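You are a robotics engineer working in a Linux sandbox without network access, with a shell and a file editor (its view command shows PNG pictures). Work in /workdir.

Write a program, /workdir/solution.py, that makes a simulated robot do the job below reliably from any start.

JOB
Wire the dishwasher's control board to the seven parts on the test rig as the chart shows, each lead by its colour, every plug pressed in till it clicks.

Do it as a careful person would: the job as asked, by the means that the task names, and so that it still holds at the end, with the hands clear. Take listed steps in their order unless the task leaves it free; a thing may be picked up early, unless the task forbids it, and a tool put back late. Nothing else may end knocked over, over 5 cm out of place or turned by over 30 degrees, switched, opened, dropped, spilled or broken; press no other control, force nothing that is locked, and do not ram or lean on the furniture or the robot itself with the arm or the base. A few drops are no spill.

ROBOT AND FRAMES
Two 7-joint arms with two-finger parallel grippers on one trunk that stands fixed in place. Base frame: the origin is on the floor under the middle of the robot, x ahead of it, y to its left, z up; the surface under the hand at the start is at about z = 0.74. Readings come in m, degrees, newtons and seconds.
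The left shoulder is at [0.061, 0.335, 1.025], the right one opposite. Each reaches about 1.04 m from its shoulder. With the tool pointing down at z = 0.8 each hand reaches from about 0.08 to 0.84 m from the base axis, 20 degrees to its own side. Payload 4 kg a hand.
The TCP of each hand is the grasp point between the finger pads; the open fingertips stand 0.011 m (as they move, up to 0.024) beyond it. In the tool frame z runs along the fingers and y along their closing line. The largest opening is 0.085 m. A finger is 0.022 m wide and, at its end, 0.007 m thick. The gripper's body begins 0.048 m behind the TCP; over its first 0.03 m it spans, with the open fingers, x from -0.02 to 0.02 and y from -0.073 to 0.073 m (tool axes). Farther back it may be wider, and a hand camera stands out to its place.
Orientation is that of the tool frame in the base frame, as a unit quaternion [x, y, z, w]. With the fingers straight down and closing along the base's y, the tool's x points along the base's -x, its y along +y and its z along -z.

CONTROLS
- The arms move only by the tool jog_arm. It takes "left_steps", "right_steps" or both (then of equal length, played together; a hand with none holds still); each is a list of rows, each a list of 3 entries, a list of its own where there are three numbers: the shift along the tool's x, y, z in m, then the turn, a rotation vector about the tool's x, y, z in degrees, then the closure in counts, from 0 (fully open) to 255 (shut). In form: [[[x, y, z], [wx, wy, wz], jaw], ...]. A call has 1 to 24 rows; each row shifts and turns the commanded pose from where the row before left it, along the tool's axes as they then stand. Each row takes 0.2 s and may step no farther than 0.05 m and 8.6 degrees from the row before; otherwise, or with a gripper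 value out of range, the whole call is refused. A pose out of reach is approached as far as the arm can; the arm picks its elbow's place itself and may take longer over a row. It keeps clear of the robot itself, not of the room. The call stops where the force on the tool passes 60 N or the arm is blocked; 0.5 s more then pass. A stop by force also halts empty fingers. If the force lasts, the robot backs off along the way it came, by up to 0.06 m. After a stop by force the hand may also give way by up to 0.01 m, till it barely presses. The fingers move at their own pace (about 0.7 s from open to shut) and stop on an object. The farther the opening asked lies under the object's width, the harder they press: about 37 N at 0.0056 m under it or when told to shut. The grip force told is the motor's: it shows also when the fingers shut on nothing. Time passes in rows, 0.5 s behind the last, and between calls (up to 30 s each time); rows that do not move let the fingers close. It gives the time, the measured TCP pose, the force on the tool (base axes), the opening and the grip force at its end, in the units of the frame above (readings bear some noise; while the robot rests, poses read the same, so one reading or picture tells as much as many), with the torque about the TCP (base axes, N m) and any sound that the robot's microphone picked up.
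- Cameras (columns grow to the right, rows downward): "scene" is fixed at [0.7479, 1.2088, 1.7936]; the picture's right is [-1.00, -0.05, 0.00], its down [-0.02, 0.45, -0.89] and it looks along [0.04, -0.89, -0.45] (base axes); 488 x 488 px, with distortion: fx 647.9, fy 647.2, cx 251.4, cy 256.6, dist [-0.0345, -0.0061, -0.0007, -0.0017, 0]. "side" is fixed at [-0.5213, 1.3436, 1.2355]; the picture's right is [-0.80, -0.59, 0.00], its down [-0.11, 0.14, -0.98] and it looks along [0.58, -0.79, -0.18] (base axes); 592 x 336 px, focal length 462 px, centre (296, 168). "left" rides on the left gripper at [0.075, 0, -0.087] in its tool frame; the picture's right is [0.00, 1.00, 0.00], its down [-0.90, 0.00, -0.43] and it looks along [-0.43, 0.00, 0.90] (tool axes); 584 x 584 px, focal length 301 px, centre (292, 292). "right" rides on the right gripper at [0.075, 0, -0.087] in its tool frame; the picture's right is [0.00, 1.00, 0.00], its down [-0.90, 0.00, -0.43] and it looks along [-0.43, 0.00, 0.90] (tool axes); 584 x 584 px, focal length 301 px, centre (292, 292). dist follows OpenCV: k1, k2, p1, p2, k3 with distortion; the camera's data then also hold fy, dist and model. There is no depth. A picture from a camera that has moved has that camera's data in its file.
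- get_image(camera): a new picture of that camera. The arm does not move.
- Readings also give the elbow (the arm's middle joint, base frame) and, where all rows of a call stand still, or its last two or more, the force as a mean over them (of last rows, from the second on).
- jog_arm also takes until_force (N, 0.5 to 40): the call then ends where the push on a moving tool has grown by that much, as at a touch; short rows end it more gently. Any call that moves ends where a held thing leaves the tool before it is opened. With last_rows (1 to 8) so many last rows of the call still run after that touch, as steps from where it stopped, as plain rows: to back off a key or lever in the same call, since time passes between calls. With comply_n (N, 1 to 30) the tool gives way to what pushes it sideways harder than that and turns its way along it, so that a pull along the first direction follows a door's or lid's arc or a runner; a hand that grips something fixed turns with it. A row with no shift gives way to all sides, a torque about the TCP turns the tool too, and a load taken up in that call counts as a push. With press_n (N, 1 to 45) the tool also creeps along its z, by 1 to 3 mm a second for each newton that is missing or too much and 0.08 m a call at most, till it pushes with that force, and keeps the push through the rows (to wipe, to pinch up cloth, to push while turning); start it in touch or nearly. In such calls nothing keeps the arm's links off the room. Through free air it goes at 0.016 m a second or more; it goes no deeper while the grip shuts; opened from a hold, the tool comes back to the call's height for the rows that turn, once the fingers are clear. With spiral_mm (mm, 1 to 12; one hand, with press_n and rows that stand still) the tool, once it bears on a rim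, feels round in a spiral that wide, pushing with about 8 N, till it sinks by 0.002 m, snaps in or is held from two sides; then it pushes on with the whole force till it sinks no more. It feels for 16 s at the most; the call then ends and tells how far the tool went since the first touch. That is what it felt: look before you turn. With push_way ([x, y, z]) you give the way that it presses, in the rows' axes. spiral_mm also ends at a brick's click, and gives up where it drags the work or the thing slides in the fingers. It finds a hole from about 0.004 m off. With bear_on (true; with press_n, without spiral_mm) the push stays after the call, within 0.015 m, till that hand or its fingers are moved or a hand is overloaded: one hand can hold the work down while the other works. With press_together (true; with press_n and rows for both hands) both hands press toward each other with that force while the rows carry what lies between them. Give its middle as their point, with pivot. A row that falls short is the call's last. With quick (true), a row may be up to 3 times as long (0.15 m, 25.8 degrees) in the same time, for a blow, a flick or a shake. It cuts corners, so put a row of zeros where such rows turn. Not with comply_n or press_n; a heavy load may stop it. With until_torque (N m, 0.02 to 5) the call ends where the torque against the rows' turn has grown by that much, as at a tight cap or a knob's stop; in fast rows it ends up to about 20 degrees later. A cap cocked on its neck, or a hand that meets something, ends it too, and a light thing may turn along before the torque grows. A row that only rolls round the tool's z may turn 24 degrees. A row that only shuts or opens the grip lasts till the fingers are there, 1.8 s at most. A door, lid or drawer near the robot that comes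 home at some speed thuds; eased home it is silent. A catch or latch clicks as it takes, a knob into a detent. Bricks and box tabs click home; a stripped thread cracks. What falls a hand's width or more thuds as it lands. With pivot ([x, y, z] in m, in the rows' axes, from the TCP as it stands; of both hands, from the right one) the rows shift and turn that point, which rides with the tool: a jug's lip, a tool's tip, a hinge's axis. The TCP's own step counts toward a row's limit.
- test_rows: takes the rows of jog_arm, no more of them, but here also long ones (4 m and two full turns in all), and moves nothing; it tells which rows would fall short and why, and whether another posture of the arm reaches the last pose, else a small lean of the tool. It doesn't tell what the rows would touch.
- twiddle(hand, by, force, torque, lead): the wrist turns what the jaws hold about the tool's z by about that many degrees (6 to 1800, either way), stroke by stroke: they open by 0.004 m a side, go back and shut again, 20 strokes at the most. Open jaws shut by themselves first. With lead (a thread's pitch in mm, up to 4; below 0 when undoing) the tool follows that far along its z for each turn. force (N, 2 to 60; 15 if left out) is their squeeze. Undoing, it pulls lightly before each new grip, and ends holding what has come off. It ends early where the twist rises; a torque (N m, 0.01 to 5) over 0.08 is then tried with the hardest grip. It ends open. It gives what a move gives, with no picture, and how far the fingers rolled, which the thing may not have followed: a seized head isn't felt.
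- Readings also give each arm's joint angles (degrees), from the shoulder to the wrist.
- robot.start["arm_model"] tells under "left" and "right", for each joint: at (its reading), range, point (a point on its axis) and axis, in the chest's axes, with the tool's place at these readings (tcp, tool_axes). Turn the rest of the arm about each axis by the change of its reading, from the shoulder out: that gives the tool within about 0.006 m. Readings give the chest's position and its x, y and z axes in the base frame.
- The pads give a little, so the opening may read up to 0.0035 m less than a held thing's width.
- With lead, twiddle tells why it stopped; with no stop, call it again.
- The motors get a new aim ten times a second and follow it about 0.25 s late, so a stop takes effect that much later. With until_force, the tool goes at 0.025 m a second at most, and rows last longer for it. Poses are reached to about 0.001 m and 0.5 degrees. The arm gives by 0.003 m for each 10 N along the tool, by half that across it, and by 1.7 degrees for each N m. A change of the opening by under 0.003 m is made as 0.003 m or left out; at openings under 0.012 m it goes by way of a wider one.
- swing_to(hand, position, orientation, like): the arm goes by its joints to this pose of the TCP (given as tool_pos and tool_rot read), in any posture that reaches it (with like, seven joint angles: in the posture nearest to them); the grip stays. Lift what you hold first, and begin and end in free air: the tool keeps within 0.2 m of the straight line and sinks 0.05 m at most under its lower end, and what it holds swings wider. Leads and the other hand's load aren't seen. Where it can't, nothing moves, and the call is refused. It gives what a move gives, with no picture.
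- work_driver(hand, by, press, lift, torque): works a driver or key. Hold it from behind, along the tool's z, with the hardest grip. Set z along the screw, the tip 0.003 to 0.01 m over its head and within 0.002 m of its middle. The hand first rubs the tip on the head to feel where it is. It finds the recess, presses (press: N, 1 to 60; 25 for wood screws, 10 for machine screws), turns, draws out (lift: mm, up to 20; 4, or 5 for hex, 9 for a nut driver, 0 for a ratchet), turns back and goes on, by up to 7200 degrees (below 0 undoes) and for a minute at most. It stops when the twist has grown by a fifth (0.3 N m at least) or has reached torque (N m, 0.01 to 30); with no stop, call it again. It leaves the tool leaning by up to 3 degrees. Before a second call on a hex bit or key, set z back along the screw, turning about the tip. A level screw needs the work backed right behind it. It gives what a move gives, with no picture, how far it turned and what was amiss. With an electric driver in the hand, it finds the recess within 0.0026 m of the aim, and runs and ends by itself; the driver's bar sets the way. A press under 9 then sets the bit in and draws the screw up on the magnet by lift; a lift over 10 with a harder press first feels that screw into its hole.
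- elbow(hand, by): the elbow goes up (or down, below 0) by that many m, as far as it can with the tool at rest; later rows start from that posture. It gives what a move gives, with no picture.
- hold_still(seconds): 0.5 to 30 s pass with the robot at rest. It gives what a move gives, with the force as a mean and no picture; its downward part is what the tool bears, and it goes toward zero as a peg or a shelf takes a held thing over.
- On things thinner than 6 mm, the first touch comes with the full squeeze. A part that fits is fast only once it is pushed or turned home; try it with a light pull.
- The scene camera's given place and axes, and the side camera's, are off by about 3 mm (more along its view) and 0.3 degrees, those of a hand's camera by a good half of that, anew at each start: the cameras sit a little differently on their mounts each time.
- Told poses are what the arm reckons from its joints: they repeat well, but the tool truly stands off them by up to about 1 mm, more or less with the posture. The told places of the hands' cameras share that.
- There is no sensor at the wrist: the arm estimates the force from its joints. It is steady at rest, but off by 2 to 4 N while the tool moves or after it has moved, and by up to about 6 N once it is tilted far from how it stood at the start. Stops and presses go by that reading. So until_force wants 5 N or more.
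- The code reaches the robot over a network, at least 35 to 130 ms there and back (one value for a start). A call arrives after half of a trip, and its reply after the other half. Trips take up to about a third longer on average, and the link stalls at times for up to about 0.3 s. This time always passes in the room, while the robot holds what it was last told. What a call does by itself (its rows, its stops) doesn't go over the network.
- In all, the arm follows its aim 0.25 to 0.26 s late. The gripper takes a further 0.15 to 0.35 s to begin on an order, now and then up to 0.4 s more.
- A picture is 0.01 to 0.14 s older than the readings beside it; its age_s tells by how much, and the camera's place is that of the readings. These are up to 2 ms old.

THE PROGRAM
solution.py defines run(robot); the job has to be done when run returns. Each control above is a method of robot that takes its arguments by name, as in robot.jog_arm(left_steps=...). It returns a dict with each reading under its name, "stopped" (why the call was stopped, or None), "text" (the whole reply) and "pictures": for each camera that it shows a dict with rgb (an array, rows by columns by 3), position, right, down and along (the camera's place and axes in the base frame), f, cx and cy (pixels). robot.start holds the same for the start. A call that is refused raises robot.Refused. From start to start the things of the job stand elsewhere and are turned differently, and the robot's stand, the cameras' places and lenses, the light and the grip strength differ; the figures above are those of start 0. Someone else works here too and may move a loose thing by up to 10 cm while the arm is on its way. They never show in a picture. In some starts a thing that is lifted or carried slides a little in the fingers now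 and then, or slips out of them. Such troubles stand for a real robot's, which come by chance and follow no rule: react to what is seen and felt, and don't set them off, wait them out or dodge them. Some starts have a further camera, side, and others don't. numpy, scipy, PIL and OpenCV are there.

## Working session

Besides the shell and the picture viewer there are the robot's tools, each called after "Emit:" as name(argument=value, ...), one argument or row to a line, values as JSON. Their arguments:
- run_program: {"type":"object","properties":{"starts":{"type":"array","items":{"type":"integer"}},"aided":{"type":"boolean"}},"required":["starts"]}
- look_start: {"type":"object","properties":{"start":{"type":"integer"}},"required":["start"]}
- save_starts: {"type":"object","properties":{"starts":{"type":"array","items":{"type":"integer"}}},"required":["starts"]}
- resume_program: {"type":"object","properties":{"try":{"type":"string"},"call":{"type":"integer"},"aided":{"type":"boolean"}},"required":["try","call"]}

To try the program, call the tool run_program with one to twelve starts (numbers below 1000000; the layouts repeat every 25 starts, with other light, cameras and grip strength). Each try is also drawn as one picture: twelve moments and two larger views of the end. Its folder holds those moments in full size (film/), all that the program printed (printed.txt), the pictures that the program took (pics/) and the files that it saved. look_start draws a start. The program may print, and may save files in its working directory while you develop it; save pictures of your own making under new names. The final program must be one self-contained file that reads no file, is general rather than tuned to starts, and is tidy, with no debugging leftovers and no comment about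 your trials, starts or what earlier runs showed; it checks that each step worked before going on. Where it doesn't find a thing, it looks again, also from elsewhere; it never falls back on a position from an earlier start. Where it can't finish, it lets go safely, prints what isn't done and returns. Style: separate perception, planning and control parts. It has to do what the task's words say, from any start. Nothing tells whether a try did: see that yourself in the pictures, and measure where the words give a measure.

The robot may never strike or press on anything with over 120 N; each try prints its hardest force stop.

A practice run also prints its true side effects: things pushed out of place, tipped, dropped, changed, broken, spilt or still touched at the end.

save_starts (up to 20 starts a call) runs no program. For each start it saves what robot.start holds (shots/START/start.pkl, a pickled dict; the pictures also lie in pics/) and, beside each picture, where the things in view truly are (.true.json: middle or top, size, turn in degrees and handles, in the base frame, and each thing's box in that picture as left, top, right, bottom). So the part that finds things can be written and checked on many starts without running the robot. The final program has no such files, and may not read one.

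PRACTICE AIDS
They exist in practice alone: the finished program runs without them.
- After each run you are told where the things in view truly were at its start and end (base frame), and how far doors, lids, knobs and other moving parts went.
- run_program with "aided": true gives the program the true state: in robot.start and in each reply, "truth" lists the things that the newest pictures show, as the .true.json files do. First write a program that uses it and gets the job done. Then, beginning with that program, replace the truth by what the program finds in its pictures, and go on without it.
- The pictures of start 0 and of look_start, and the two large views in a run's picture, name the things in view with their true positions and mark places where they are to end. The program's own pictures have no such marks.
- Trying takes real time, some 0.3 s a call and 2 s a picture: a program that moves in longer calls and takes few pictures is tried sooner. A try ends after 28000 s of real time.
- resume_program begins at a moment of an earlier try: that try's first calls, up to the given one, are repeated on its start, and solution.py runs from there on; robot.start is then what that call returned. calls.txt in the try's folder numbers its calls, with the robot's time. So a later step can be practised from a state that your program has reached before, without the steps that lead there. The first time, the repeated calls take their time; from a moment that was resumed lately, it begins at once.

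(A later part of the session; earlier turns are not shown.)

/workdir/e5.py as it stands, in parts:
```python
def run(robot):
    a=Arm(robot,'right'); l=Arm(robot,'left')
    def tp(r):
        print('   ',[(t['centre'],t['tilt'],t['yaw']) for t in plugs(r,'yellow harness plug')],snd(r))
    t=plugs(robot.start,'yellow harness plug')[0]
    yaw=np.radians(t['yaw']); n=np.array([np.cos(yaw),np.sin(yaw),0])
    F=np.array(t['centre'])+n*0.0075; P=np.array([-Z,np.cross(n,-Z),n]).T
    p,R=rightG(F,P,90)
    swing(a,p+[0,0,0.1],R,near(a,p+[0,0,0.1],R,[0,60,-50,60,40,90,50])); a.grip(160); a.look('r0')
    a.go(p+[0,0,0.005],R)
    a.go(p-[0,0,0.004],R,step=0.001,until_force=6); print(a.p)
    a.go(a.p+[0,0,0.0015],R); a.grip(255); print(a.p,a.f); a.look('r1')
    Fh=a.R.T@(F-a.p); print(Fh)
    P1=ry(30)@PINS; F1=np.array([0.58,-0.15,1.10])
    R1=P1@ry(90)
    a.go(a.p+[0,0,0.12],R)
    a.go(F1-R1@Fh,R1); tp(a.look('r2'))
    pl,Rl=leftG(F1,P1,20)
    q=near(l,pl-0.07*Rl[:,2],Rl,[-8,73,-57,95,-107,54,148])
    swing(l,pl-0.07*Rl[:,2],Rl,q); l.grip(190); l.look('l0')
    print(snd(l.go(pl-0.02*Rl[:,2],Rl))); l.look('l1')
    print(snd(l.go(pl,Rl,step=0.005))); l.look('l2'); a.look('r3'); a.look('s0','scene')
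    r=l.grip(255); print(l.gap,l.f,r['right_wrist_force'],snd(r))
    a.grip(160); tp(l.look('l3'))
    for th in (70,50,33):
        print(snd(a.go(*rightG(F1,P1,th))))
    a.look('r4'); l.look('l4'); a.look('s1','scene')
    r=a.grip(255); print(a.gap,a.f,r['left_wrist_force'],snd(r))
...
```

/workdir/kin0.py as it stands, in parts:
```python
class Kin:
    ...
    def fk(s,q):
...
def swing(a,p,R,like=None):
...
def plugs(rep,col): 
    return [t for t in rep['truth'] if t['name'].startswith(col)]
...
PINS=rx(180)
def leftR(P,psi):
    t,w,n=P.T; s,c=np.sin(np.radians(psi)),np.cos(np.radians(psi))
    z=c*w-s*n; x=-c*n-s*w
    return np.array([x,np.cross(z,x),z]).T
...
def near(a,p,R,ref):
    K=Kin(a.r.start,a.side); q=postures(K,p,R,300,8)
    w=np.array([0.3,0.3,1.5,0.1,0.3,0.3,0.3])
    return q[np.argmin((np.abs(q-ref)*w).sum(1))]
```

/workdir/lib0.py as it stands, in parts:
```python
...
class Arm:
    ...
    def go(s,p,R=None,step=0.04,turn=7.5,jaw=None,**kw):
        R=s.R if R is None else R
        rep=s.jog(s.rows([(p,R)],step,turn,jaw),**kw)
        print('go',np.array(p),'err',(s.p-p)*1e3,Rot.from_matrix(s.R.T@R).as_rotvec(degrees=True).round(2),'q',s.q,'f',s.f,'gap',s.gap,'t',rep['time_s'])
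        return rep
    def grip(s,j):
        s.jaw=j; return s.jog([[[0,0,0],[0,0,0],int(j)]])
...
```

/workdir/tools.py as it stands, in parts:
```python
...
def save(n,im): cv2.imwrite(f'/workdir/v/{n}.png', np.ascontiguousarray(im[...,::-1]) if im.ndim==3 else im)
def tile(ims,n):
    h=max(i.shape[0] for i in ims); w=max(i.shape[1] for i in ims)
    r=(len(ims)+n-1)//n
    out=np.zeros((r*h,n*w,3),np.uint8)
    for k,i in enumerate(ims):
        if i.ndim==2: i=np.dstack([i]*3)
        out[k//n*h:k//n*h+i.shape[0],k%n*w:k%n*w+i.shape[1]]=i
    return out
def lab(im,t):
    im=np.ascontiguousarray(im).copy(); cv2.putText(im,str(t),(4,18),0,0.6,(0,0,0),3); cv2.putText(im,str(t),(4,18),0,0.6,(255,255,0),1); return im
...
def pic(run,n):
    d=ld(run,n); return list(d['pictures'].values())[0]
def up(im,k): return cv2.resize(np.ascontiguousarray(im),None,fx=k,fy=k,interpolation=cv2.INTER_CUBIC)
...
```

Emit:
run_program(
  starts=[0,2,3,4],
  aided=true,
)

```text
start 0: the program crashed; ended at 22 s after 12 calls; force stops 0; side effects: tr yellow lead a is still touched; picture: runs/007_start0/film.png
truly, at the start (base frame, m): yellow harness lead middle [0.6, 0.013, 0.747]; yellow harness plug middle [0.581, -0.083, 0.75], turned -99.0 degrees; yellow harness plug middle [0.619, -0.083, 0.75], turned -88.0 degrees; blue harness lead middle [0.635, -0.754, 0.747]; blue harness plug middle [0.616, -0.658, 0.75], turned -90.0 degrees; blue harness plug middle [0.654, -0.658, 0.75], turned -92.0 degrees; green harness lead middle [0.672, 0.012, 0.747]; green harness plug middle [0.653, -0.084, 0.75], turned -93.0 degrees; green harness plug middle [0.691, -0.084, 0.75], turned -96.0 degrees; red harness lead middle [0.707, -0.753, 0.747]; red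 harness plug middle [0.688, -0.658, 0.75], turned -88.0 degrees; red harness plug middle [0.726, -0.658, 0.75], turned -87.0 degrees; purple harness lead middle [0.744, 0.012, 0.747]; purple harness plug middle [0.725, -0.084, 0.75], turned -99.0 degrees; purple harness plug middle [0.763, -0.084, 0.75], turned -88.0 degrees; black harness lead middle [0.779, -0.754, 0.747]
truly, at the end (base frame, m): yellow harness lead middle [0.65, -0.15, 1.022]; yellow harness plug middle [0.583, -0.15, 1.106], turned -180.0 degrees; yellow harness plug middle [0.66, -0.183, 0.86], turned -31.0 degrees; blue harness lead middle [0.635, -0.754, 0.747]; blue harness plug middle [0.616, -0.658, 0.75], turned -90.0 degrees; blue harness plug middle [0.654, -0.658, 0.75], turned -92.0 degrees; green harness lead middle [0.672, 0.012, 0.747]; green harness plug middle [0.653, -0.084, 0.75], turned -73.0 degrees; green harness plug middle [0.691, -0.084, 0.75], turned -70.0 degrees; red harness lead middle [0.707, -0.753, 0.747]; red harness plug middle [0.688, -0.658, 0.75], turned -88.0 degrees; red harness plug middle [0.726, -0.658, 0.75], turned -87.0 degrees; purple harness lead middle [0.744, 0.012, 0.747]; purple harness plug middle [0.725, -0.084, 0.75], turned -77.0 degrees; purple harness plug middle [0.763, -0.084, 0.75], turned -63.0 degrees; black harness lead middle [0.779, -0.754, 0.747]
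swing right [ 0.5819 -0.0771  0.8705] err [-0.4386  0.0739  0.2   ] like [  3.  55. -50.  70.  41.  73.  29.] q [  3.7  54.6 -48.8  70.   40.2  72.4  29.4] None 9.3
go [ 0.5819 -0.0771  0.7755] err [ 0.3614  0.1739 -0.2   ] [-0.15  0.17  0.08] q [  4.4  61.7 -45.5  74.5  45.3  62.3  25.7] f [-1.2  0.8  0.8] gap 0.0317 t 11.9
STOPPED stopped in row 9 (right hand): the force on the tool changed by as much as was asked; the commanded pose now lies on the row's line, as far along as the tool got
go [ 0.5819 -0.0771  0.7665] err [0.1614 0.2739 3.    ] [-0.1  -0.24 -0.41] q [  4.1  62.1 -45.2  75.   45.3  61.1  25.2] f [-2.7  1.6  0.9] gap 0.0317 t 14.5
[ 0.5821 -0.0768  0.7695]
go [ 0.5821 -0.0768  0.771 ] err [-0.1 -0.1 -0.6] [ 0.37 -0.44  0.24] q [  4.1  61.7 -45.2  75.7  45.8  60.5  25.2] f [-1.7  1.4 -0.1] gap 0.0317 t 15.2
[ 0.582  -0.0767  0.7706] [-1.9  1.2  0.5]
[-0.0138 -0.0002  0.0206]
go [ 0.582  -0.0767  0.8906] err [ 0.3 -0.4  0.5] [-0.26 -0.22  0.08] q [  3.3  53.5 -50.1  68.5  39.4  74.7  30.2] f [-0.2  1.5  1.3] gap 0.0173 t 17.9
go [ 0.5691 -0.1502  1.1223] err [-0.2519  0.2391  0.505 ] [ 0.35 -0.26  0.07] q [  25.9    5.3  -11.9  117.    85.    33.2 -104. ] f [2.9 0.7 2. ] gap 0.0168 t 21.7
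    [([0.583, -0.15, 1.106], 30, -180.0), ([0.661, -0.186, 0.863], 10, -31.0)] ['taken']
Traceback (most recent call last):
  File "solution.py", line 154, in run
    swing(l,pl-0.07*Rl[:,2],Rl,q); l.grip(190); l.look('l0')
    ~~~~~^^^^^^^^^^^^^^^^^^^^^^^^
  File "solution.py", line 100, in swing
    rep=a.take(a.r.swing_to(hand=a.side,position=list(map(float,p)),orientation=Rot.from_matrix(R).as_quat().tolist(),like=list(map(float,like))))
               ~~~~~~~~~~~~^^^^^^^^^^^^^^^^^^^^^^^^^^^^^^^^^^^^^^^^^^^^^^^^^^^^^^^^^^^^^^^^^^^^^^^^^^^^^^^^^^^^^^^^^^^^^^^^^^^^^^^^^^^^^^^^^^^^^^
Refused: it found no way there; nothing moved

start 2: the program crashed; ended at 23 s after 12 calls; force stops 0; side effects: tr yellow lead a is still touched; picture: runs/007_start2/film.png
truly, at the start (base frame, m): yellow harness lead middle [0.591, -0.009, 0.747]; yellow harness plug middle [0.574, -0.105, 0.75], turned -97.0 degrees; yellow harness plug middle [0.612, -0.104, 0.75], turned -87.0 degrees; blue harness lead middle [0.636, -0.748, 0.747]; blue harness plug middle [0.615, -0.652, 0.75], turned -89.0 degrees; blue harness plug middle [0.653, -0.652, 0.75], turned -90.0 degrees; green harness lead middle [0.663, -0.007, 0.747]; green harness plug middle [0.646, -0.104, 0.75], turned -91.0 degrees; green harness plug middle [0.684, -0.103, 0.75], turned -94.0 degrees; red harness lead middle [0.707, -0.746, 0.747]; red harness plug middle [0.687, -0.651, 0.75], turned -87.0 degrees; red harness plug middle [0.725, -0.65, 0.75], turned -86.0 degrees; purple harness lead middle [0.735, -0.005, 0.747]; purple harness plug middle [0.718, -0.102, 0.75], turned -97.0 degrees; purple harness plug middle [0.756, -0.101, 0.75], turned -87.0 degrees; black harness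 lead middle [0.78, -0.745, 0.747]
truly, at the end (base frame, m): yellow harness lead middle [0.65, -0.15, 1.02]; yellow harness plug middle [0.583, -0.15, 1.105], turned -180.0 degrees; yellow harness plug middle [0.66, -0.184, 0.858], turned -29.0 degrees; blue harness lead middle [0.636, -0.748, 0.747]; blue harness plug middle [0.615, -0.652, 0.75], turned -89.0 degrees; blue harness plug middle [0.653, -0.652, 0.75], turned -90.0 degrees; green harness lead middle [0.663, -0.007, 0.747]; green harness plug middle [0.646, -0.104, 0.75], turned -86.0 degrees; green harness plug middle [0.684, -0.103, 0.75], turned -84.0 degrees; red harness lead middle [0.707, -0.746, 0.747]; red harness plug middle [0.687, -0.651, 0.75], turned -87.0 degrees; red harness plug middle [0.725, -0.65, 0.75], turned -86.0 degrees; purple harness lead middle [0.735, -0.005, 0.747]; purple harness plug middle [0.718, -0.102, 0.75], turned -91.0 degrees; purple harness plug middle [0.756, -0.101, 0.75], turned -75.0 degrees; black harness lead middle [0.78, -0.745, 0.747]
swing right [ 0.5747 -0.099   0.8705] err [0.2688 0.0447 0.5   ] like [  0.  53. -50.  74.  41.  71.  31.] q [  0.4  53.1 -49.9  74.3  40.6  70.5  31.3] None 10.2
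go [ 0.5747 -0.099   0.7755] err [-1.1312  0.3447  0.    ] [-0.26 -0.23  0.03] q [  1.2  60.4 -46.1  78.8  45.7  60.3  27.6] f [-1.7  2.1  0.5] gap 0.0312 t 13.0
STOPPED stopped in row 10 (right hand): the force on the tool changed by as much as was asked; the commanded pose now lies on the row's line, as far along as the tool got
go [ 0.5747 -0.099   0.7665] err [-0.0312  0.1447  2.7   ] [-0.07  0.25  0.03] q [  1.7  60.8 -45.4  78.8  46.1  59.8  27.2] f [-1.5  0.9  0.5] gap 0.0312 t 15.6
[ 0.5747 -0.0989  0.7692]
go [ 0.5747 -0.0989  0.7707] err [ 0.  -0.1 -0.2] [ 0.22 -0.42 -0.13] q [  1.1  60.5 -45.6  79.5  46.2  58.9  27.1] f [-1.8  1.7  0. ] gap 0.0312 t 16.4
[ 0.5747 -0.0991  0.7706] [-1.7  2.1 -0.4]
[-0.0136 -0.0001  0.0205]
go [ 0.5747 -0.0991  0.8906] err [0.7 1.  0.6] [-0.15  0.17  0.03] q [  0.6  52.  -50.4  72.2  39.4  73.4  32.3] f [-1.7  0.4 -0.7] gap 0.0172 t 19.1
go [ 0.569  -0.1501  1.122 ] err [-0.0414 -0.3392 -0.5212] [ 0.37 -0.   -0.18] q [  25.6    5.3  -12.2  117.    84.6   33.2 -103.9] f [-3.5  1.6  1.1] gap 0.0167 t 22.9
    [([0.583, -0.15, 1.106], 31, -180.0), ([0.663, -0.187, 0.855], 8, -25.0)] ['taken']
Traceback (most recent call last):
  File "solution.py", line 154, in run
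    swing(l,pl-0.07*Rl[:,2],Rl,q); l.grip(190); l.look('l0')
    ~~~~~^^^^^^^^^^^^^^^^^^^^^^^^
  File "solution.py", line 100, in swing
    rep=a.take(a.r.swing_to(hand=a.side,position=list(map(float,p)),orientation=Rot.from_matrix(R).as_quat().tolist(),like=list(map(float,like))))
               ~~~~~~~~~~~~^^^^^^^^^^^^^^^^^^^^^^^^^^^^^^^^^^^^^^^^^^^^^^^^^^^^^^^^^^^^^^^^^^^^^^^^^^^^^^^^^^^^^^^^^^^^^^^^^^^^^^^^^^^^^^^^^^^^^^
Refused: it found no way there; nothing moved

start 3: the program crashed; ended at 24 s after 12 calls; force stops 0; side effects: tr yellow lead a is still touched; picture: runs/007_start3/film.png
truly, at the start (base frame, m): yellow harness lead middle [0.609, 0.023, 0.747]; yellow harness plug middle [0.579, -0.071, 0.75], turned -105.0 degrees; yellow harness plug middle [0.617, -0.075, 0.75], turned -95.0 degrees; blue harness lead middle [0.635, -0.754, 0.747]; blue harness plug middle [0.616, -0.658, 0.75], turned -90.0 degrees; blue harness plug middle [0.654, -0.658, 0.75], turned -92.0 degrees; green harness lead middle [0.68, 0.014, 0.747]; green harness plug middle [0.651, -0.079, 0.75], turned -99.0 degrees; green harness plug middle [0.688, -0.083, 0.75], turned -102.0 degrees; red harness lead middle [0.707, -0.753, 0.747]; red harness plug middle [0.688, -0.658, 0.75], turned -88.0 degrees; red harness plug middle [0.726, -0.658, 0.75], turned -87.0 degrees; purple harness lead middle [0.752, 0.006, 0.747]; purple harness plug middle [0.722, -0.087, 0.75], turned -105.0 degrees; purple harness plug middle [0.76, -0.091, 0.75], turned -95.0 degrees; black harness lead middle [0.779, -0.754, 0.747]
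truly, at the end (base frame, m): yellow harness lead middle [0.648, -0.147, 1.02]; yellow harness plug middle [0.584, -0.15, 1.106], turned -180.0 degrees; yellow harness plug middle [0.657, -0.176, 0.857], turned -22.0 degrees; blue harness lead middle [0.635, -0.754, 0.747]; blue harness plug middle [0.616, -0.658, 0.75], turned -90.0 degrees; blue harness plug middle [0.654, -0.658, 0.75], turned -92.0 degrees; green harness lead middle [0.68, 0.014, 0.747]; green harness plug middle [0.651, -0.079, 0.75], turned -53.0 degrees; green harness plug middle [0.688, -0.083, 0.75], turned -52.0 degrees; red harness lead middle [0.707, -0.753, 0.747]; red harness plug middle [0.688, -0.658, 0.75], turned -88.0 degrees; red harness plug middle [0.726, -0.658, 0.75], turned -87.0 degrees; purple harness lead middle [0.752, 0.006, 0.747]; purple harness plug middle [0.722, -0.087, 0.75], turned -54.0 degrees; purple harness plug middle [0.76, -0.091, 0.75], turned -46.0 degrees; black harness lead middle [0.779, -0.754, 0.747]
swing right [ 0.5806 -0.0652  0.8705] err [0.4471 0.2044 0.    ] like [  5.  55. -50.  69.  41.  73.  22.] q [  6.1  54.2 -46.3  68.9  38.2  71.9  23.6] None 9.2
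go [ 0.5806 -0.0652  0.7755] err [-0.2529 -0.0956 -0.3   ] [-0.18 -0.14 -0.11] q [  6.3  61.3 -43.4  73.8  43.   61.4  20.1] f [ 1.7 -0.8  0.8] gap 0.0315 t 12.2
STOPPED stopped in row 9 (right hand): the force on the tool changed by as much as was asked; the commanded pose now lies on the row's line, as far along as the tool got
go [ 0.5806 -0.0652  0.7665] err [-0.6529  0.4044  3.    ] [-0.18 -0.14 -0.11] q [  6.4  61.6 -43.   74.1  43.2  60.7  19.9] f [ 1.1 -1.6  2.7] gap 0.0315 t 14.8
[ 0.5799 -0.0648  0.7695]
go [ 0.5799 -0.0648  0.771 ] err [ 0.4 -0.2 -0.5] [ 0.43  0.19 -0.11] q [  6.9  61.3 -42.6  74.2  43.5  60.7  19.4] f [ 1.2 -0.4  1.4] gap 0.0315 t 15.6
[ 0.5804 -0.0652  0.7708] [ 1.1 -0.5  1.7]
[-0.0134  0.      0.0208]
go [ 0.5804 -0.0652  0.8908] err [-0.2  0.1 -0.8] [0.02 0.16 0.3 ] q [  6.2  52.7 -46.2  67.6  36.7  73.9  25.1] f [ 2.  -1.5  0. ] gap 0.0172 t 19.1
go [ 0.5686 -0.15    1.122 ] err [ 0.954  -0.9182  0.1762] [ 0.27 -0.   -0.24] q [  24.1    5.3  -13.5  116.9   84.6   32.9 -103.7] f [ 1.8 -2.2 -0.1] gap 0.0168 t 23.0
    [([0.584, -0.15, 1.106], 30, -180.0), ([0.66, -0.182, 0.86], 10, -29.0)] ['taken']
Traceback (most recent call last):
  File "solution.py", line 154, in run
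    swing(l,pl-0.07*Rl[:,2],Rl,q); l.grip(190); l.look('l0')
    ~~~~~^^^^^^^^^^^^^^^^^^^^^^^^
  File "solution.py", line 100, in swing
    rep=a.take(a.r.swing_to(hand=a.side,position=list(map(float,p)),orientation=Rot.from_matrix(R).as_quat().tolist(),like=list(map(float,like))))
               ~~~~~~~~~~~~^^^^^^^^^^^^^^^^^^^^^^^^^^^^^^^^^^^^^^^^^^^^^^^^^^^^^^^^^^^^^^^^^^^^^^^^^^^^^^^^^^^^^^^^^^^^^^^^^^^^^^^^^^^^^^^^^^^^^^
Refused: it found no way there; nothing moved

start 4: the program crashed; ended at 22 s after 12 calls; force stops 0; side effects: tr yellow lead a is still touched; picture: runs/007_start4/film.png
truly, at the start (base frame, m): yellow harness lead middle [0.588, -0.021, 0.747]; yellow harness plug middle [0.576, -0.118, 0.75], turned -94.0 degrees; yellow harness plug middle [0.614, -0.116, 0.75], turned -84.0 degrees; blue harness lead middle [0.634, -0.738, 0.747]; blue harness plug middle [0.613, -0.643, 0.75], turned -88.0 degrees; blue harness plug middle [0.651, -0.642, 0.75], turned -90.0 degrees; green harness lead middle [0.66, -0.016, 0.747]; green harness plug middle [0.648, -0.113, 0.75], turned -89.0 degrees; green harness plug middle [0.686, -0.111, 0.75], turned -92.0 degrees; red harness lead middle [0.706, -0.736, 0.747]; red harness plug middle [0.685, -0.641, 0.75], turned -87.0 degrees; red harness plug middle [0.723, -0.64, 0.75], turned -86.0 degrees; purple harness lead middle [0.731, -0.011, 0.747]; purple harness plug middle [0.719, -0.108, 0.75], turned -94.0 degrees; purple harness plug middle [0.757, -0.106, 0.75], turned -84.0 degrees; black harness lead middle [0.778, -0.735, 0.747]
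truly, at the end (base frame, m): yellow harness lead middle [0.649, -0.15, 1.021]; yellow harness plug middle [0.584, -0.151, 1.107], turned 180.0 degrees; yellow harness plug middle [0.659, -0.181, 0.858], turned -28.0 degrees; blue harness lead middle [0.634, -0.738, 0.747]; blue harness plug middle [0.613, -0.643, 0.75], turned -88.0 degrees; blue harness plug middle [0.651, -0.642, 0.75], turned -90.0 degrees; green harness lead middle [0.66, -0.016, 0.747]; green harness plug middle [0.648, -0.113, 0.75], turned -92.0 degrees; green harness plug middle [0.686, -0.111, 0.75], turned -88.0 degrees; red harness lead middle [0.706, -0.736, 0.747]; red harness plug middle [0.685, -0.641, 0.75], turned -87.0 degrees; red harness plug middle [0.723, -0.64, 0.75], turned -86.0 degrees; purple harness lead middle [0.731, -0.011, 0.747]; purple harness plug middle [0.719, -0.108, 0.75], turned -97.0 degrees; purple harness plug middle [0.757, -0.106, 0.75], turned -80.0 degrees; black harness lead middle [0.778, -0.735, 0.747]
swing right [ 0.5764 -0.112   0.8705] err [-0.0185 -0.0854  0.    ] like [ -1.  53. -50.  75.  41.  70.  35.] q [ -1.3  52.9 -50.   75.   40.5  70.3  35.4] None 10.1
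go [ 0.5764 -0.112   0.7755] err [-0.0185  0.4146  0.2   ] [-0.24  0.09  0.11] q [ -0.4  60.4 -46.7  79.4  46.7  60.5  31. ] f [-0.2 -0.2 -0.1] gap 0.0315 t 12.8
STOPPED stopped in row 8 (right hand): the force on the tool changed by as much as was asked; the commanded pose now lies on the row's line, as far along as the tool got
go [ 0.5764 -0.112   0.7665] err [0.0815 0.3146 6.4   ] [ 0.49 -0.02  0.03] q [ -0.3  60.3 -46.3  80.2  47.2  59.3  30.4] f [0.3 0.  0.2] gap 0.0315 t 14.9
[ 0.5765 -0.1117  0.7729]
go [ 0.5765 -0.1117  0.7744] err [ 0.1 -0.2 -0.7] [-0.16  0.01  0.03] q [ -0.3  60.5 -46.5  79.5  46.7  60.1  31. ] f [ 0.2  0.9 -0.1] gap 0.0315 t 15.6
[ 0.5766 -0.1118  0.7738] [0.  1.  0.2]
[-0.0137 -0.0001  0.0238]
go [ 0.5766 -0.1118  0.8938] err [-0.6 -0.4  0.2] [-0.16  0.01  0.03] q [ -1.8  51.8 -52.1  73.2  40.1  73.6  35.9] f [ 0.1  1.  -2.2] gap 0.0173 t 18.1
go [ 0.5662 -0.1501  1.1238] err [ 0.2507 -0.6946  0.2135] [ 0.27  0.1  -0.24] q [  24.2    4.9  -13.6  117.    83.8   33.1 -103. ] f [ 1.2 -1.6 -0.9] gap 0.0168 t 22.1
    [([0.584, -0.151, 1.107], 30, 180.0), ([0.662, -0.185, 0.857], 9, -28.0)] ['taken']
Traceback (most recent call last):
  File "solution.py", line 154, in run
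    swing(l,pl-0.07*Rl[:,2],Rl,q); l.grip(190); l.look('l0')
    ~~~~~^^^^^^^^^^^^^^^^^^^^^^^^
  File "solution.py", line 100, in swing
    rep=a.take(a.r.swing_to(hand=a.side,position=list(map(float,p)),orientation=Rot.from_matrix(R).as_quat().tolist(),like=list(map(float,like))))
               ~~~~~~~~~~~~^^^^^^^^^^^^^^^^^^^^^^^^^^^^^^^^^^^^^^^^^^^^^^^^^^^^^^^^^^^^^^^^^^^^^^^^^^^^^^^^^^^^^^^^^^^^^^^^^^^^^^^^^^^^^^^^^^^^^^
Refused: it found no way there; nothing moved
```

```bash
cd /workdir; ls runs; cat runs/007*/printed.txt | cut -c1-250
```

```text
003_start0
004_start0
005_start0
006_start0
007_start0
007_start2
007_start3
007_start4
swing right [ 0.5819 -0.0771  0.8705] err [-0.4386  0.0739  0.2   ] like [  3.  55. -50.  70.  41.  73.  29.] q [  3.7  54.6 -48.8  70.   40.2  72.4  29.4] None 9.3
go [ 0.5819 -0.0771  0.7755] err [ 0.3614  0.1739 -0.2   ] [-0.15  0.17  0.08] q [  4.4  61.7 -45.5  74.5  45.3  62.3  25.7] f [-1.2  0.8  0.8] gap 0.0317 t 11.9
STOPPED stopped in row 9 (right hand): the force on the tool changed by as much as was asked; the commanded pose now lies on the row's line, as far along as the tool got
go [ 0.5819 -0.0771  0.7665] err [0.1614 0.2739 3.    ] [-0.1  -0.24 -0.41] q [  4.1  62.1 -45.2  75.   45.3  61.1  25.2] f [-2.7  1.6  0.9] gap 0.0317 t 14.5
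[ 0.5821 -0.0768  0.7695]
go [ 0.5821 -0.0768  0.771 ] err [-0.1 -0.1 -0.6] [ 0.37 -0.44  0.24] q [  4.1  61.7 -45.2  75.7  45.8  60.5  25.2] f [-1.7  1.4 -0.1] gap 0.0317 t 15.2
[ 0.582  -0.0767  0.7706] [-1.9  1.2  0.5]
[-0.0138 -0.0002  0.0206]
go [ 0.582  -0.0767  0.8906] err [ 0.3 -0.4  0.5] [-0.26 -0.22  0.08] q [  3.3  53.5 -50.1  68.5  39.4  74.7  30.2] f [-0.2  1.5  1.3] gap 0.0173 t 17.9
go [ 0.5691 -0.1502  1.1223] err [-0.2519  0.2391  0.505 ] [ 0.35 -0.26  0.07] q [  25.9    5.3  -11.9  117.    85.    33.2 -104. ] f [2.9 0.7 2. ] gap 0.0168 t 21.7
    [([0.583, -0.15, 1.106], 30, -180.0), ([0.661, -0.186, 0.863], 10, -31.0)] ['taken']
Traceback (most recent call last):
  File "solution.py", line 154, in run
    swing(l,pl-0.07*Rl[:,2],Rl,q); l.grip(190); l.look('l0')
    ~~~~~^^^^^^^^^^^^^^^^^^^^^^^^
  File "solution.py", line 100, in swing
    rep=a.take(a.r.swing_to(hand=a.side,position=list(map(float,p)),orientation=Rot.from_matrix(R).as_quat().tolist(),like=list(map(float,like))))
               ~~~~~~~~~~~~^^^^^^^^^^^^^^^^^^^^^^^^^^^^^^^^^^^^^^^^^^^^^^^^^^^^^^^^^^^^^^^^^^^^^^^^^^^^^^^^^^^^^^^^^^^^^^^^^^^^^^^^^^^^^^^^^^^^^^
Refused: it found no way there; nothing moved
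swing right [ 0.5747 -0.099   0.8705] err [0.2688 0.0447 0.5   ] like [  0.  53. -50.  74.  41.  71.  31.] q [  0.4  53.1 -49.9  74.3  40.6  70.5  31.3] None 10.2
go [ 0.5747 -0.099   0.7755] err [-1.1312  0.3447  0.    ] [-0.26 -0.23  0.03] q [  1.2  60.4 -46.1  78.8  45.7  60.3  27.6] f [-1.7  2.1  0.5] gap 0.0312 t 13.0
STOPPED stopped in row 10 (right hand): the force on the tool changed by as much as was asked; the commanded pose now lies on the row's line, as far along as the tool got
go [ 0.5747 -0.099   0.7665] err [-0.0312  0.1447  2.7   ] [-0.07  0.25  0.03] q [  1.7  60.8 -45.4  78.8  46.1  59.8  27.2] f [-1.5  0.9  0.5] gap 0.0312 t 15.6
[ 0.5747 -0.0989  0.7692]
go [ 0.5747 -0.0989  0.7707] err [ 0.  -0.1 -0.2] [ 0.22 -0.42 -0.13] q [  1.1  60.5 -45.6  79.5  46.2  58.9  27.1] f [-1.8  1.7  0. ] gap 0.0312 t 16.4
[ 0.5747 -0.0991  0.7706] [-1.7  2.1 -0.4]
[-0.0136 -0.0001  0.0205]
go [ 0.5747 -0.0991  0.8906] err [0.7 1.  0.6] [-0.15  0.17  0.03] q [  0.6  52.  -50.4  72.2  39.4  73.4  32.3] f [-1.7  0.4 -0.7] gap 0.0172 t 19.1
go [ 0.569  -0.1501  1.122 ] err [-0.0414 -0.3392 -0.5212] [ 0.37 -0.   -0.18] q [  25.6    5.3  -12.2  117.    84.6   33.2 -103.9] f [-3.5  1.6  1.1] gap 0.0167 t 22.9
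    [([0.583, -0.15, 1.106], 31, -180.0), ([0.663, -0.187, 0.855], 8, -25.0)] ['taken']
Traceback (most recent call last):
  File "solution.py", line 154, in run
    swing(l,pl-0.07*Rl[:,2],Rl,q); l.grip(190); l.look('l0')
    ~~~~~^^^^^^^^^^^^^^^^^^^^^^^^
  File "solution.py", line 100, in swing
    rep=a.take(a.r.swing_to(hand=a.side,position=list(map(float,p)),orientation=Rot.from_matrix(R).as_quat().tolist(),like=list(map(float,like))))
               ~~~~~~~~~~~~^^^^^^^^^^^^^^^^^^^^^^^^^^^^^^^^^^^^^^^^^^^^^^^^^^^^^^^^^^^^^^^^^^^^^^^^^^^^^^^^^^^^^^^^^^^^^^^^^^^^^^^^^^^^^^^^^^^^^^
Refused: it found no way there; nothing moved
swing right [ 0.5806 -0.0652  0.8705] err [0.4471 0.2044 0.    ] like [  5.  55. -50.  69.  41.  73.  22.] q [  6.1  54.2 -46.3  68.9  38.2  71.9  23.6] None 9.2
go [ 0.5806 -0.0652  0.7755] err [-0.2529 -0.0956 -0.3   ] [-0.18 -0.14 -0.11] q [  6.3  61.3 -43.4  73.8  43.   61.4  20.1] f [ 1.7 -0.8  0.8] gap 0.0315 t 12.2
STOPPED stopped in row 9 (right hand): the force on the tool changed by as much as was asked; the commanded pose now lies on the row's line, as far along as the tool got
go [ 0.5806 -0.0652  0.7665] err [-0.6529  0.4044  3.    ] [-0.18 -0.14 -0.11] q [  6.4  61.6 -43.   74.1  43.2  60.7  19.9] f [ 1.1 -1.6  2.7] gap 0.0315 t 14.8
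[ 0.5799 -0.0648  0.7695]
go [ 0.5799 -0.0648  0.771 ] err [ 0.4 -0.2 -0.5] [ 0.43  0.19 -0.11] q [  6.9  61.3 -42.6  74.2  43.5  60.7  19.4] f [ 1.2 -0.4  1.4] gap 0.0315 t 15.6
[ 0.5804 -0.0652  0.7708] [ 1.1 -0.5  1.7]
[-0.0134  0.      0.0208]
go [ 0.5804 -0.0652  0.8908] err [-0.2  0.1 -0.8] [0.02 0.16 0.3 ] q [  6.2  52.7 -46.2  67.6  36.7  73.9  25.1] f [ 2.  -1.5  0. ] gap 0.0172 t 19.1
go [ 0.5686 -0.15    1.122 ] err [ 0.954  -0.9182  0.1762] [ 0.27 -0.   -0.24] q [  24.1    5.3  -13.5  116.9   84.6   32.9 -103.7] f [ 1.8 -2.2 -0.1] gap 0.0168 t 23.0
    [([0.584, -0.15, 1.106], 30, -180.0), ([0.66, -0.182, 0.86], 10, -29.0)] ['taken']
Traceback (most recent call last):
  File "solution.py", line 154, in run
    swing(l,pl-0.07*Rl[:,2],Rl,q); l.grip(190); l.look('l0')
    ~~~~~^^^^^^^^^^^^^^^^^^^^^^^^
  File "solution.py", line 100, in swing
    rep=a.take(a.r.swing_to(hand=a.side,position=list(map(float,p)),orientation=Rot.from_matrix(R).as_quat().tolist(),like=list(map(float,like))))
               ~~~~~~~~~~~~^^^^^^^^^^^^^^^^^^^^^^^^^^^^^^^^^^^^^^^^^^^^^^^^^^^^^^^^^^^^^^^^^^^^^^^^^^^^^^^^^^^^^^^^^^^^^^^^^^^^^^^^^^^^^^^^^^^^^^
Refused: it found no way there; nothing moved
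swing right [ 0.5764 -0.112   0.8705] err [-0.0185 -0.0854  0.    ] like [ -1.  53. -50.  75.  41.  70.  35.] q [ -1.3  52.9 -50.   75.   40.5  70.3  35.4] None 10.1
go [ 0.5764 -0.112   0.7755] err [-0.0185  0.4146  0.2   ] [-0.24  0.09  0.11] q [ -0.4  60.4 -46.7  79.4  46.7  60.5  31. ] f [-0.2 -0.2 -0.1] gap 0.0315 t 12.8
STOPPED stopped in row 8 (right hand): the force on the tool changed by as much as was asked; the commanded pose now lies on the row's line, as far along as the tool got
go [ 0.5764 -0.112   0.7665] err [0.0815 0.3146 6.4   ] [ 0.49 -0.02  0.03] q [ -0.3  60.3 -46.3  80.2  47.2  59.3  30.4] f [0.3 0.  0.2] gap 0.0315 t 14.9
[ 0.5765 -0.1117  0.7729]
go [ 0.5765 -0.1117  0.7744] err [ 0.1 -0.2 -0.7] [-0.16  0.01  0.03] q [ -0.3  60.5 -46.5  79.5  46.7  60.1  31. ] f [ 0.2  0.9 -0.1] gap 0.0315 t 15.6
[ 0.5766 -0.1118  0.7738] [0.  1.  0.2]
[-0.0137 -0.0001  0.0238]
go [ 0.5766 -0.1118  0.8938] err [-0.6 -0.4  0.2] [-0.16  0.01  0.03] q [ -1.8  51.8 -52.1  73.2  40.1  73.6  35.9] f [ 0.1  1.  -2.2] gap 0.0173 t 18.1
go [ 0.5662 -0.1501  1.1238] err [ 0.2507 -0.6946  0.2135] [ 0.27  0.1  -0.24] q [  24.2    4.9  -13.6  117.    83.8   33.1 -103. ] f [ 1.2 -1.6 -0.9] gap 0.0168 t 22.1
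    [([0.584, -0.151, 1.107], 30, 180.0), ([0.662, -0.185, 0.857], 9, -28.0)] ['taken']
Traceback (most recent call last):
  File "solution.py", line 154, in run
    swing(l,pl-0.07*Rl[:,2],Rl,q); l.grip(190); l.look('l0')
    ~~~~~^^^^^^^^^^^^^^^^^^^^^^^^
  File "solution.py", line 100, in swing
    rep=a.take(a.r.swing_to(hand=a.side,position=list(map(float,p)),orientation=Rot.from_matrix(R).as_quat().tolist(),like=list(map(float,like))))
               ~~~~~~~~~~~~^^^^^^^^^^^^^^^^^^^^^^^^^^^^^^^^^^^^^^^^^^^^^^^^^^^^^^^^^^^^^^^^^^^^^^^^^^^^^^^^^^^^^^^^^^^^^^^^^^^^^^^^^^^^^^^^^^^^^^
Refused: it found no way there; nothing moved
```

```bash
cd /workdir; cat >> kin0.py <<'E'
import builtins
_LOG=open('log.txt','w') if __name__!='k1' and __name__!='__main__' else None
def print(*a):
    builtins.print(*a,file=_LOG,flush=True)
def jswing(a,q):
    K=Kin(a.r.start,a.side); q=np.array(q,float)
    for n in (1,2,3,5):
        q0=a.q.copy()
        try:
            for i in range(1,n+1):
                qi=q0+(q-q0)*i/n; t,R,_,_=K.fk(qi[None]); swing(a,t[0],R[0],qi)
            return
        except a.r.Refused as e: print('refused',n,e)
    raise RuntimeError('no swing')
E
python3 - <<'E'
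s=open('/workdir/e5.py').read()
s=s.replace("    t=plugs(robot.start","    pl,Rl=np.array([0.56,0.1,1.05]),leftR(PINS,0)\n    jswing(l,near(l,pl,Rl,[-8,73,-57,95,73,-54,-32]))\n    t=plugs(robot.start")
s=s.replace("""    q=near(l,pl-0.07*Rl[:,2],Rl,[-8,73,-57,95,-107,54,148])
    swing(l,pl-0.07*Rl[:,2],Rl,q); l.grip(190);""","    l.go(pl-0.07*Rl[:,2],Rl,jaw=190);")
s=s.replace("until_force=6","until_force=9")
open('/workdir/e5.py','w').write(s)
E
cat lib0.py kin0.py e5.py > solution.py
```

```text
(no output)
```

Emit:
run_program(
  starts=[2],
  aided=true,
)

```text
start 2: the program ran to its end; ended at 58 s after 50 calls; force stops 0; side effects: tr yellow lead a is still touched; picture: runs/008_start2/film.png
truly, at the start (base frame, m): yellow harness lead middle [0.591, -0.009, 0.747]; yellow harness plug middle [0.574, -0.105, 0.75], turned -97.0 degrees; yellow harness plug middle [0.612, -0.104, 0.75], turned -87.0 degrees; blue harness lead middle [0.636, -0.748, 0.747]; blue harness plug middle [0.615, -0.652, 0.75], turned -89.0 degrees; blue harness plug middle [0.653, -0.652, 0.75], turned -90.0 degrees; green harness lead middle [0.663, -0.007, 0.747]; green harness plug middle [0.646, -0.104, 0.75], turned -91.0 degrees; green harness plug middle [0.684, -0.103, 0.75], turned -94.0 degrees; red harness lead middle [0.707, -0.746, 0.747]; red harness plug middle [0.687, -0.651, 0.75], turned -87.0 degrees; red harness plug middle [0.725, -0.65, 0.75], turned -86.0 degrees; purple harness lead middle [0.735, -0.005, 0.747]; purple harness plug middle [0.718, -0.102, 0.75], turned -97.0 degrees; purple harness plug middle [0.756, -0.101, 0.75], turned -87.0 degrees; black harness lead middle [0.78, -0.745, 0.747]
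truly, at the end (base frame, m): yellow harness lead middle [0.641, -0.188, 1.046]; yellow harness plug middle [0.601, -0.199, 1.126], turned -180.0 degrees; yellow harness plug middle [0.646, -0.204, 0.879], turned -19.0 degrees; blue harness lead middle [0.636, -0.748, 0.747]; blue harness plug middle [0.615, -0.652, 0.75], turned -89.0 degrees; blue harness plug middle [0.653, -0.652, 0.75], turned -90.0 degrees; green harness lead middle [0.663, -0.007, 0.747]; green harness plug middle [0.646, -0.104, 0.75], turned -88.0 degrees; green harness plug middle [0.684, -0.103, 0.75], turned -85.0 degrees; red harness lead middle [0.707, -0.746, 0.747]; red harness plug middle [0.687, -0.651, 0.75], turned -87.0 degrees; red harness plug middle [0.725, -0.65, 0.75], turned -86.0 degrees; purple harness lead middle [0.735, -0.005, 0.747]; purple harness plug middle [0.718, -0.102, 0.75], turned -93.0 degrees; purple harness plug middle [0.756, -0.101, 0.75], turned -76.0 degrees; black harness lead middle [0.78, -0.745, 0.747]
```

```bash
cd /workdir; cat runs/008*/log.txt | cut -c1-220
```

```text
swing left [0.56 0.1  1.05] err [-0.5 -0.1 -0.5] like [-40.  66. -58.  93. 132. -58. -54.] q [-39.2  64.  -55.3  93.1 128.9 -59.2 -51.5] None 9.9
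swing right [ 0.5747 -0.099   0.8705] err [-0.6312  0.0447  0.3   ] like [  1.  53. -48.  74.  39.  70.  32.] q [  0.4  53.1 -49.8  74.3  40.6  70.6  31.3] None 20.0
go [ 0.5747 -0.099   0.7755] err [ 0.5688  0.2447 -0.5   ] [-0.02 -0.32  0.11] q [  1.1  60.4 -46.   78.9  45.9  59.9  27.5] f [-1.8  1.5  0.8] gap 0.0312 t 22.9
go [ 0.5747 -0.099   0.7665] err [0.0688 0.0447 2.5   ] [-0.22  0.42  0.03] q [  1.8  60.9 -45.4  78.5  46.1  60.1  27.4] f [-1.1 -0.1  3.8] gap 0.0312 t 25.2
[ 0.5748 -0.099   0.769 ]
go [ 0.5748 -0.099   0.7705] err [-0.1  0.4 -1.4] [-0.02 -0.32 -0.38] q [  1.4  60.7 -45.5  79.1  46.1  59.2  26.9] f [-1.   0.2  1.9] gap 0.0312 t 26.0
[ 0.5749 -0.0983  0.7696] [-1.   1.3  0.3]
[-0.0144  0.      0.0195]
go [ 0.5749 -0.0983  0.8896] err [-0.9 -0.2  0.1] [0.26 0.23 0.11] q [  0.3  51.9 -50.8  73.1  40.   72.8  31.8] f [-0.3  2.2 -1. ] gap 0.0172 t 28.8
go [ 0.5703 -0.15    1.1222] err [ 0.4189 -0.425  -1.0047] [-0.26  0.1  -0.02] q [  23.     5.4  -14.1  117.    85.1   32.2 -103.6] f [-2.8  0.6 -1.5] gap 0.0167 t 32.6
    [([0.584, -0.15, 1.105], 31, -180.0), ([0.663, -0.187, 0.855], 9, -25.0)] ['taken']
go [ 0.5579 -0.07    1.0618] err [-0.0212 -0.0387  0.4415] [ 0.21 -0.04 -0.13] q [-23.7  82.7 -68.5 102.1  92.1 -39.9 -36.2] f [0.1 4.5 1.9] gap 0.0216 t 34.2
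go [ 0.5665 -0.1169  1.0766] err [-0.1717 -0.2541  0.2316] [0.1  0.26 0.38] q [-17.5  81.8 -70.2  97.9  87.3 -37.6 -34.9] f [0.6 3.1 1.9] gap 0.0216 t 35.3
[]
go [ 0.5699 -0.1357  1.0825] err [ 0.5081  0.5398 -0.0923] [-0.1  -0.14 -0.29] q [-15.1  81.9 -70.9  96.2  85.1 -37.1 -32.9] f [0.3 4.2 2.2] gap 0.0216 t 36.8
[]
0.0059 [1.2 3.9 2.2] [-4.4, 1.9, 0.4] []
    [([0.583, -0.151, 1.105], 31, -180.0), ([0.645, -0.162, 0.848], 6, -20.0)] ['taken']
go [ 0.5729 -0.15    1.1286] err [-0.1186  0.4    -0.1867] [ 0.12 -0.39 -0.32] q [ 11.    8.8 -22.   96.   34.1  44.9 -50. ] f [-1.   0.4 -1.2] gap 0.0317 t 41.2
[]
go [ 0.5781 -0.15    1.1319] err [ 1.0831 -0.5     0.5114] [-0.02  0.08  0.11] q [  7.8  20.8 -24.1  70.3  18.6  73.4 -31.8] f [-1.3  2.6 -0.2] gap 0.0319 t 42.3
[]
go [ 0.583  -0.15    1.1318] err [-0.3633  0.3     0.6801] [-0.23  0.25  0.11] q [ 10.1  35.1 -23.5  44.1  14.7 100.2 -26.3] f [0.5 1.9 0.1] gap 0.0319 t 43.6
[]
0.0167 [0.6 1.4 0.4] [0.2, 4.3, 3.0] []
go [ 0.5562 -0.0606  1.0588] err [ 0.1889 -0.3357  0.4035] [-0.19  0.28 -0.04] q [-25.   82.6 -68.3 103.   92.8 -39.7 -36.7] f [0.9 3.8 1.7] gap 0.022 t 47.4
    [([0.583, -0.149, 1.105], 30, -180.0), ([0.643, -0.16, 0.847], 6, -19.0)] ['taken']
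go [ 0.5867 -0.2     1.149 ] err [-0.8563  0.5     0.3615] [-0.08 -0.24 -0.14] q [  1.6  10.4 -22.4  86.1  19.8  54.5 -30. ] f [-0.9 -0.3  1.8] gap 0.0167 t 49.3
go [ 0.6  -0.08  0.88] err [ 0.1 -0.9 -0.3] [ 0.34 -0.34  0.  ] q [-14.5  85.6 -50.6  78.  122.2 -48.6 -35.9] f [0.3 3.  2.5] gap 0.022 t 50.9
    [([0.601, -0.199, 1.126], 0, -180.0), ([0.647, -0.201, 0.88], 4, -19.0)] ['taken']
    [([0.601, -0.199, 1.126], 0, -180.0), ([0.646, -0.204, 0.879], 5, -19.0)] ['taken']
    [([0.601, -0.199, 1.126], 0, -180.0), ([0.646, -0.204, 0.879], 5, -19.0)] ['taken']
    [([0.601, -0.199, 1.126], 0, -180.0), ([0.646, -0.204, 0.879], 5, -19.0)] ['taken']
    [([0.601, -0.199, 1.126], 0, -180.0), ([0.646, -0.204, 0.879], 5, -19.0)] ['taken']
    [([0.601, -0.199, 1.126], 0, -180.0), ([0.646, -0.204, 0.879], 5, -19.0)] ['taken']
```

```bash
cd /workdir; python3 -c "
from tools import *
r='008_start2'
f=lambda n: lab(pic(r,n)['rgb'],n)
g=lambda n: lab(up(pic(r,n)['rgb'][220:415,195:390],3),n)
save('a',tile([f('r0'),g('r2'),f('l1'),g('l2'),g('l4'),g('r4'),f('r5'),f('b3'),f('s2')],3))
"
```

```text
(no output)
```

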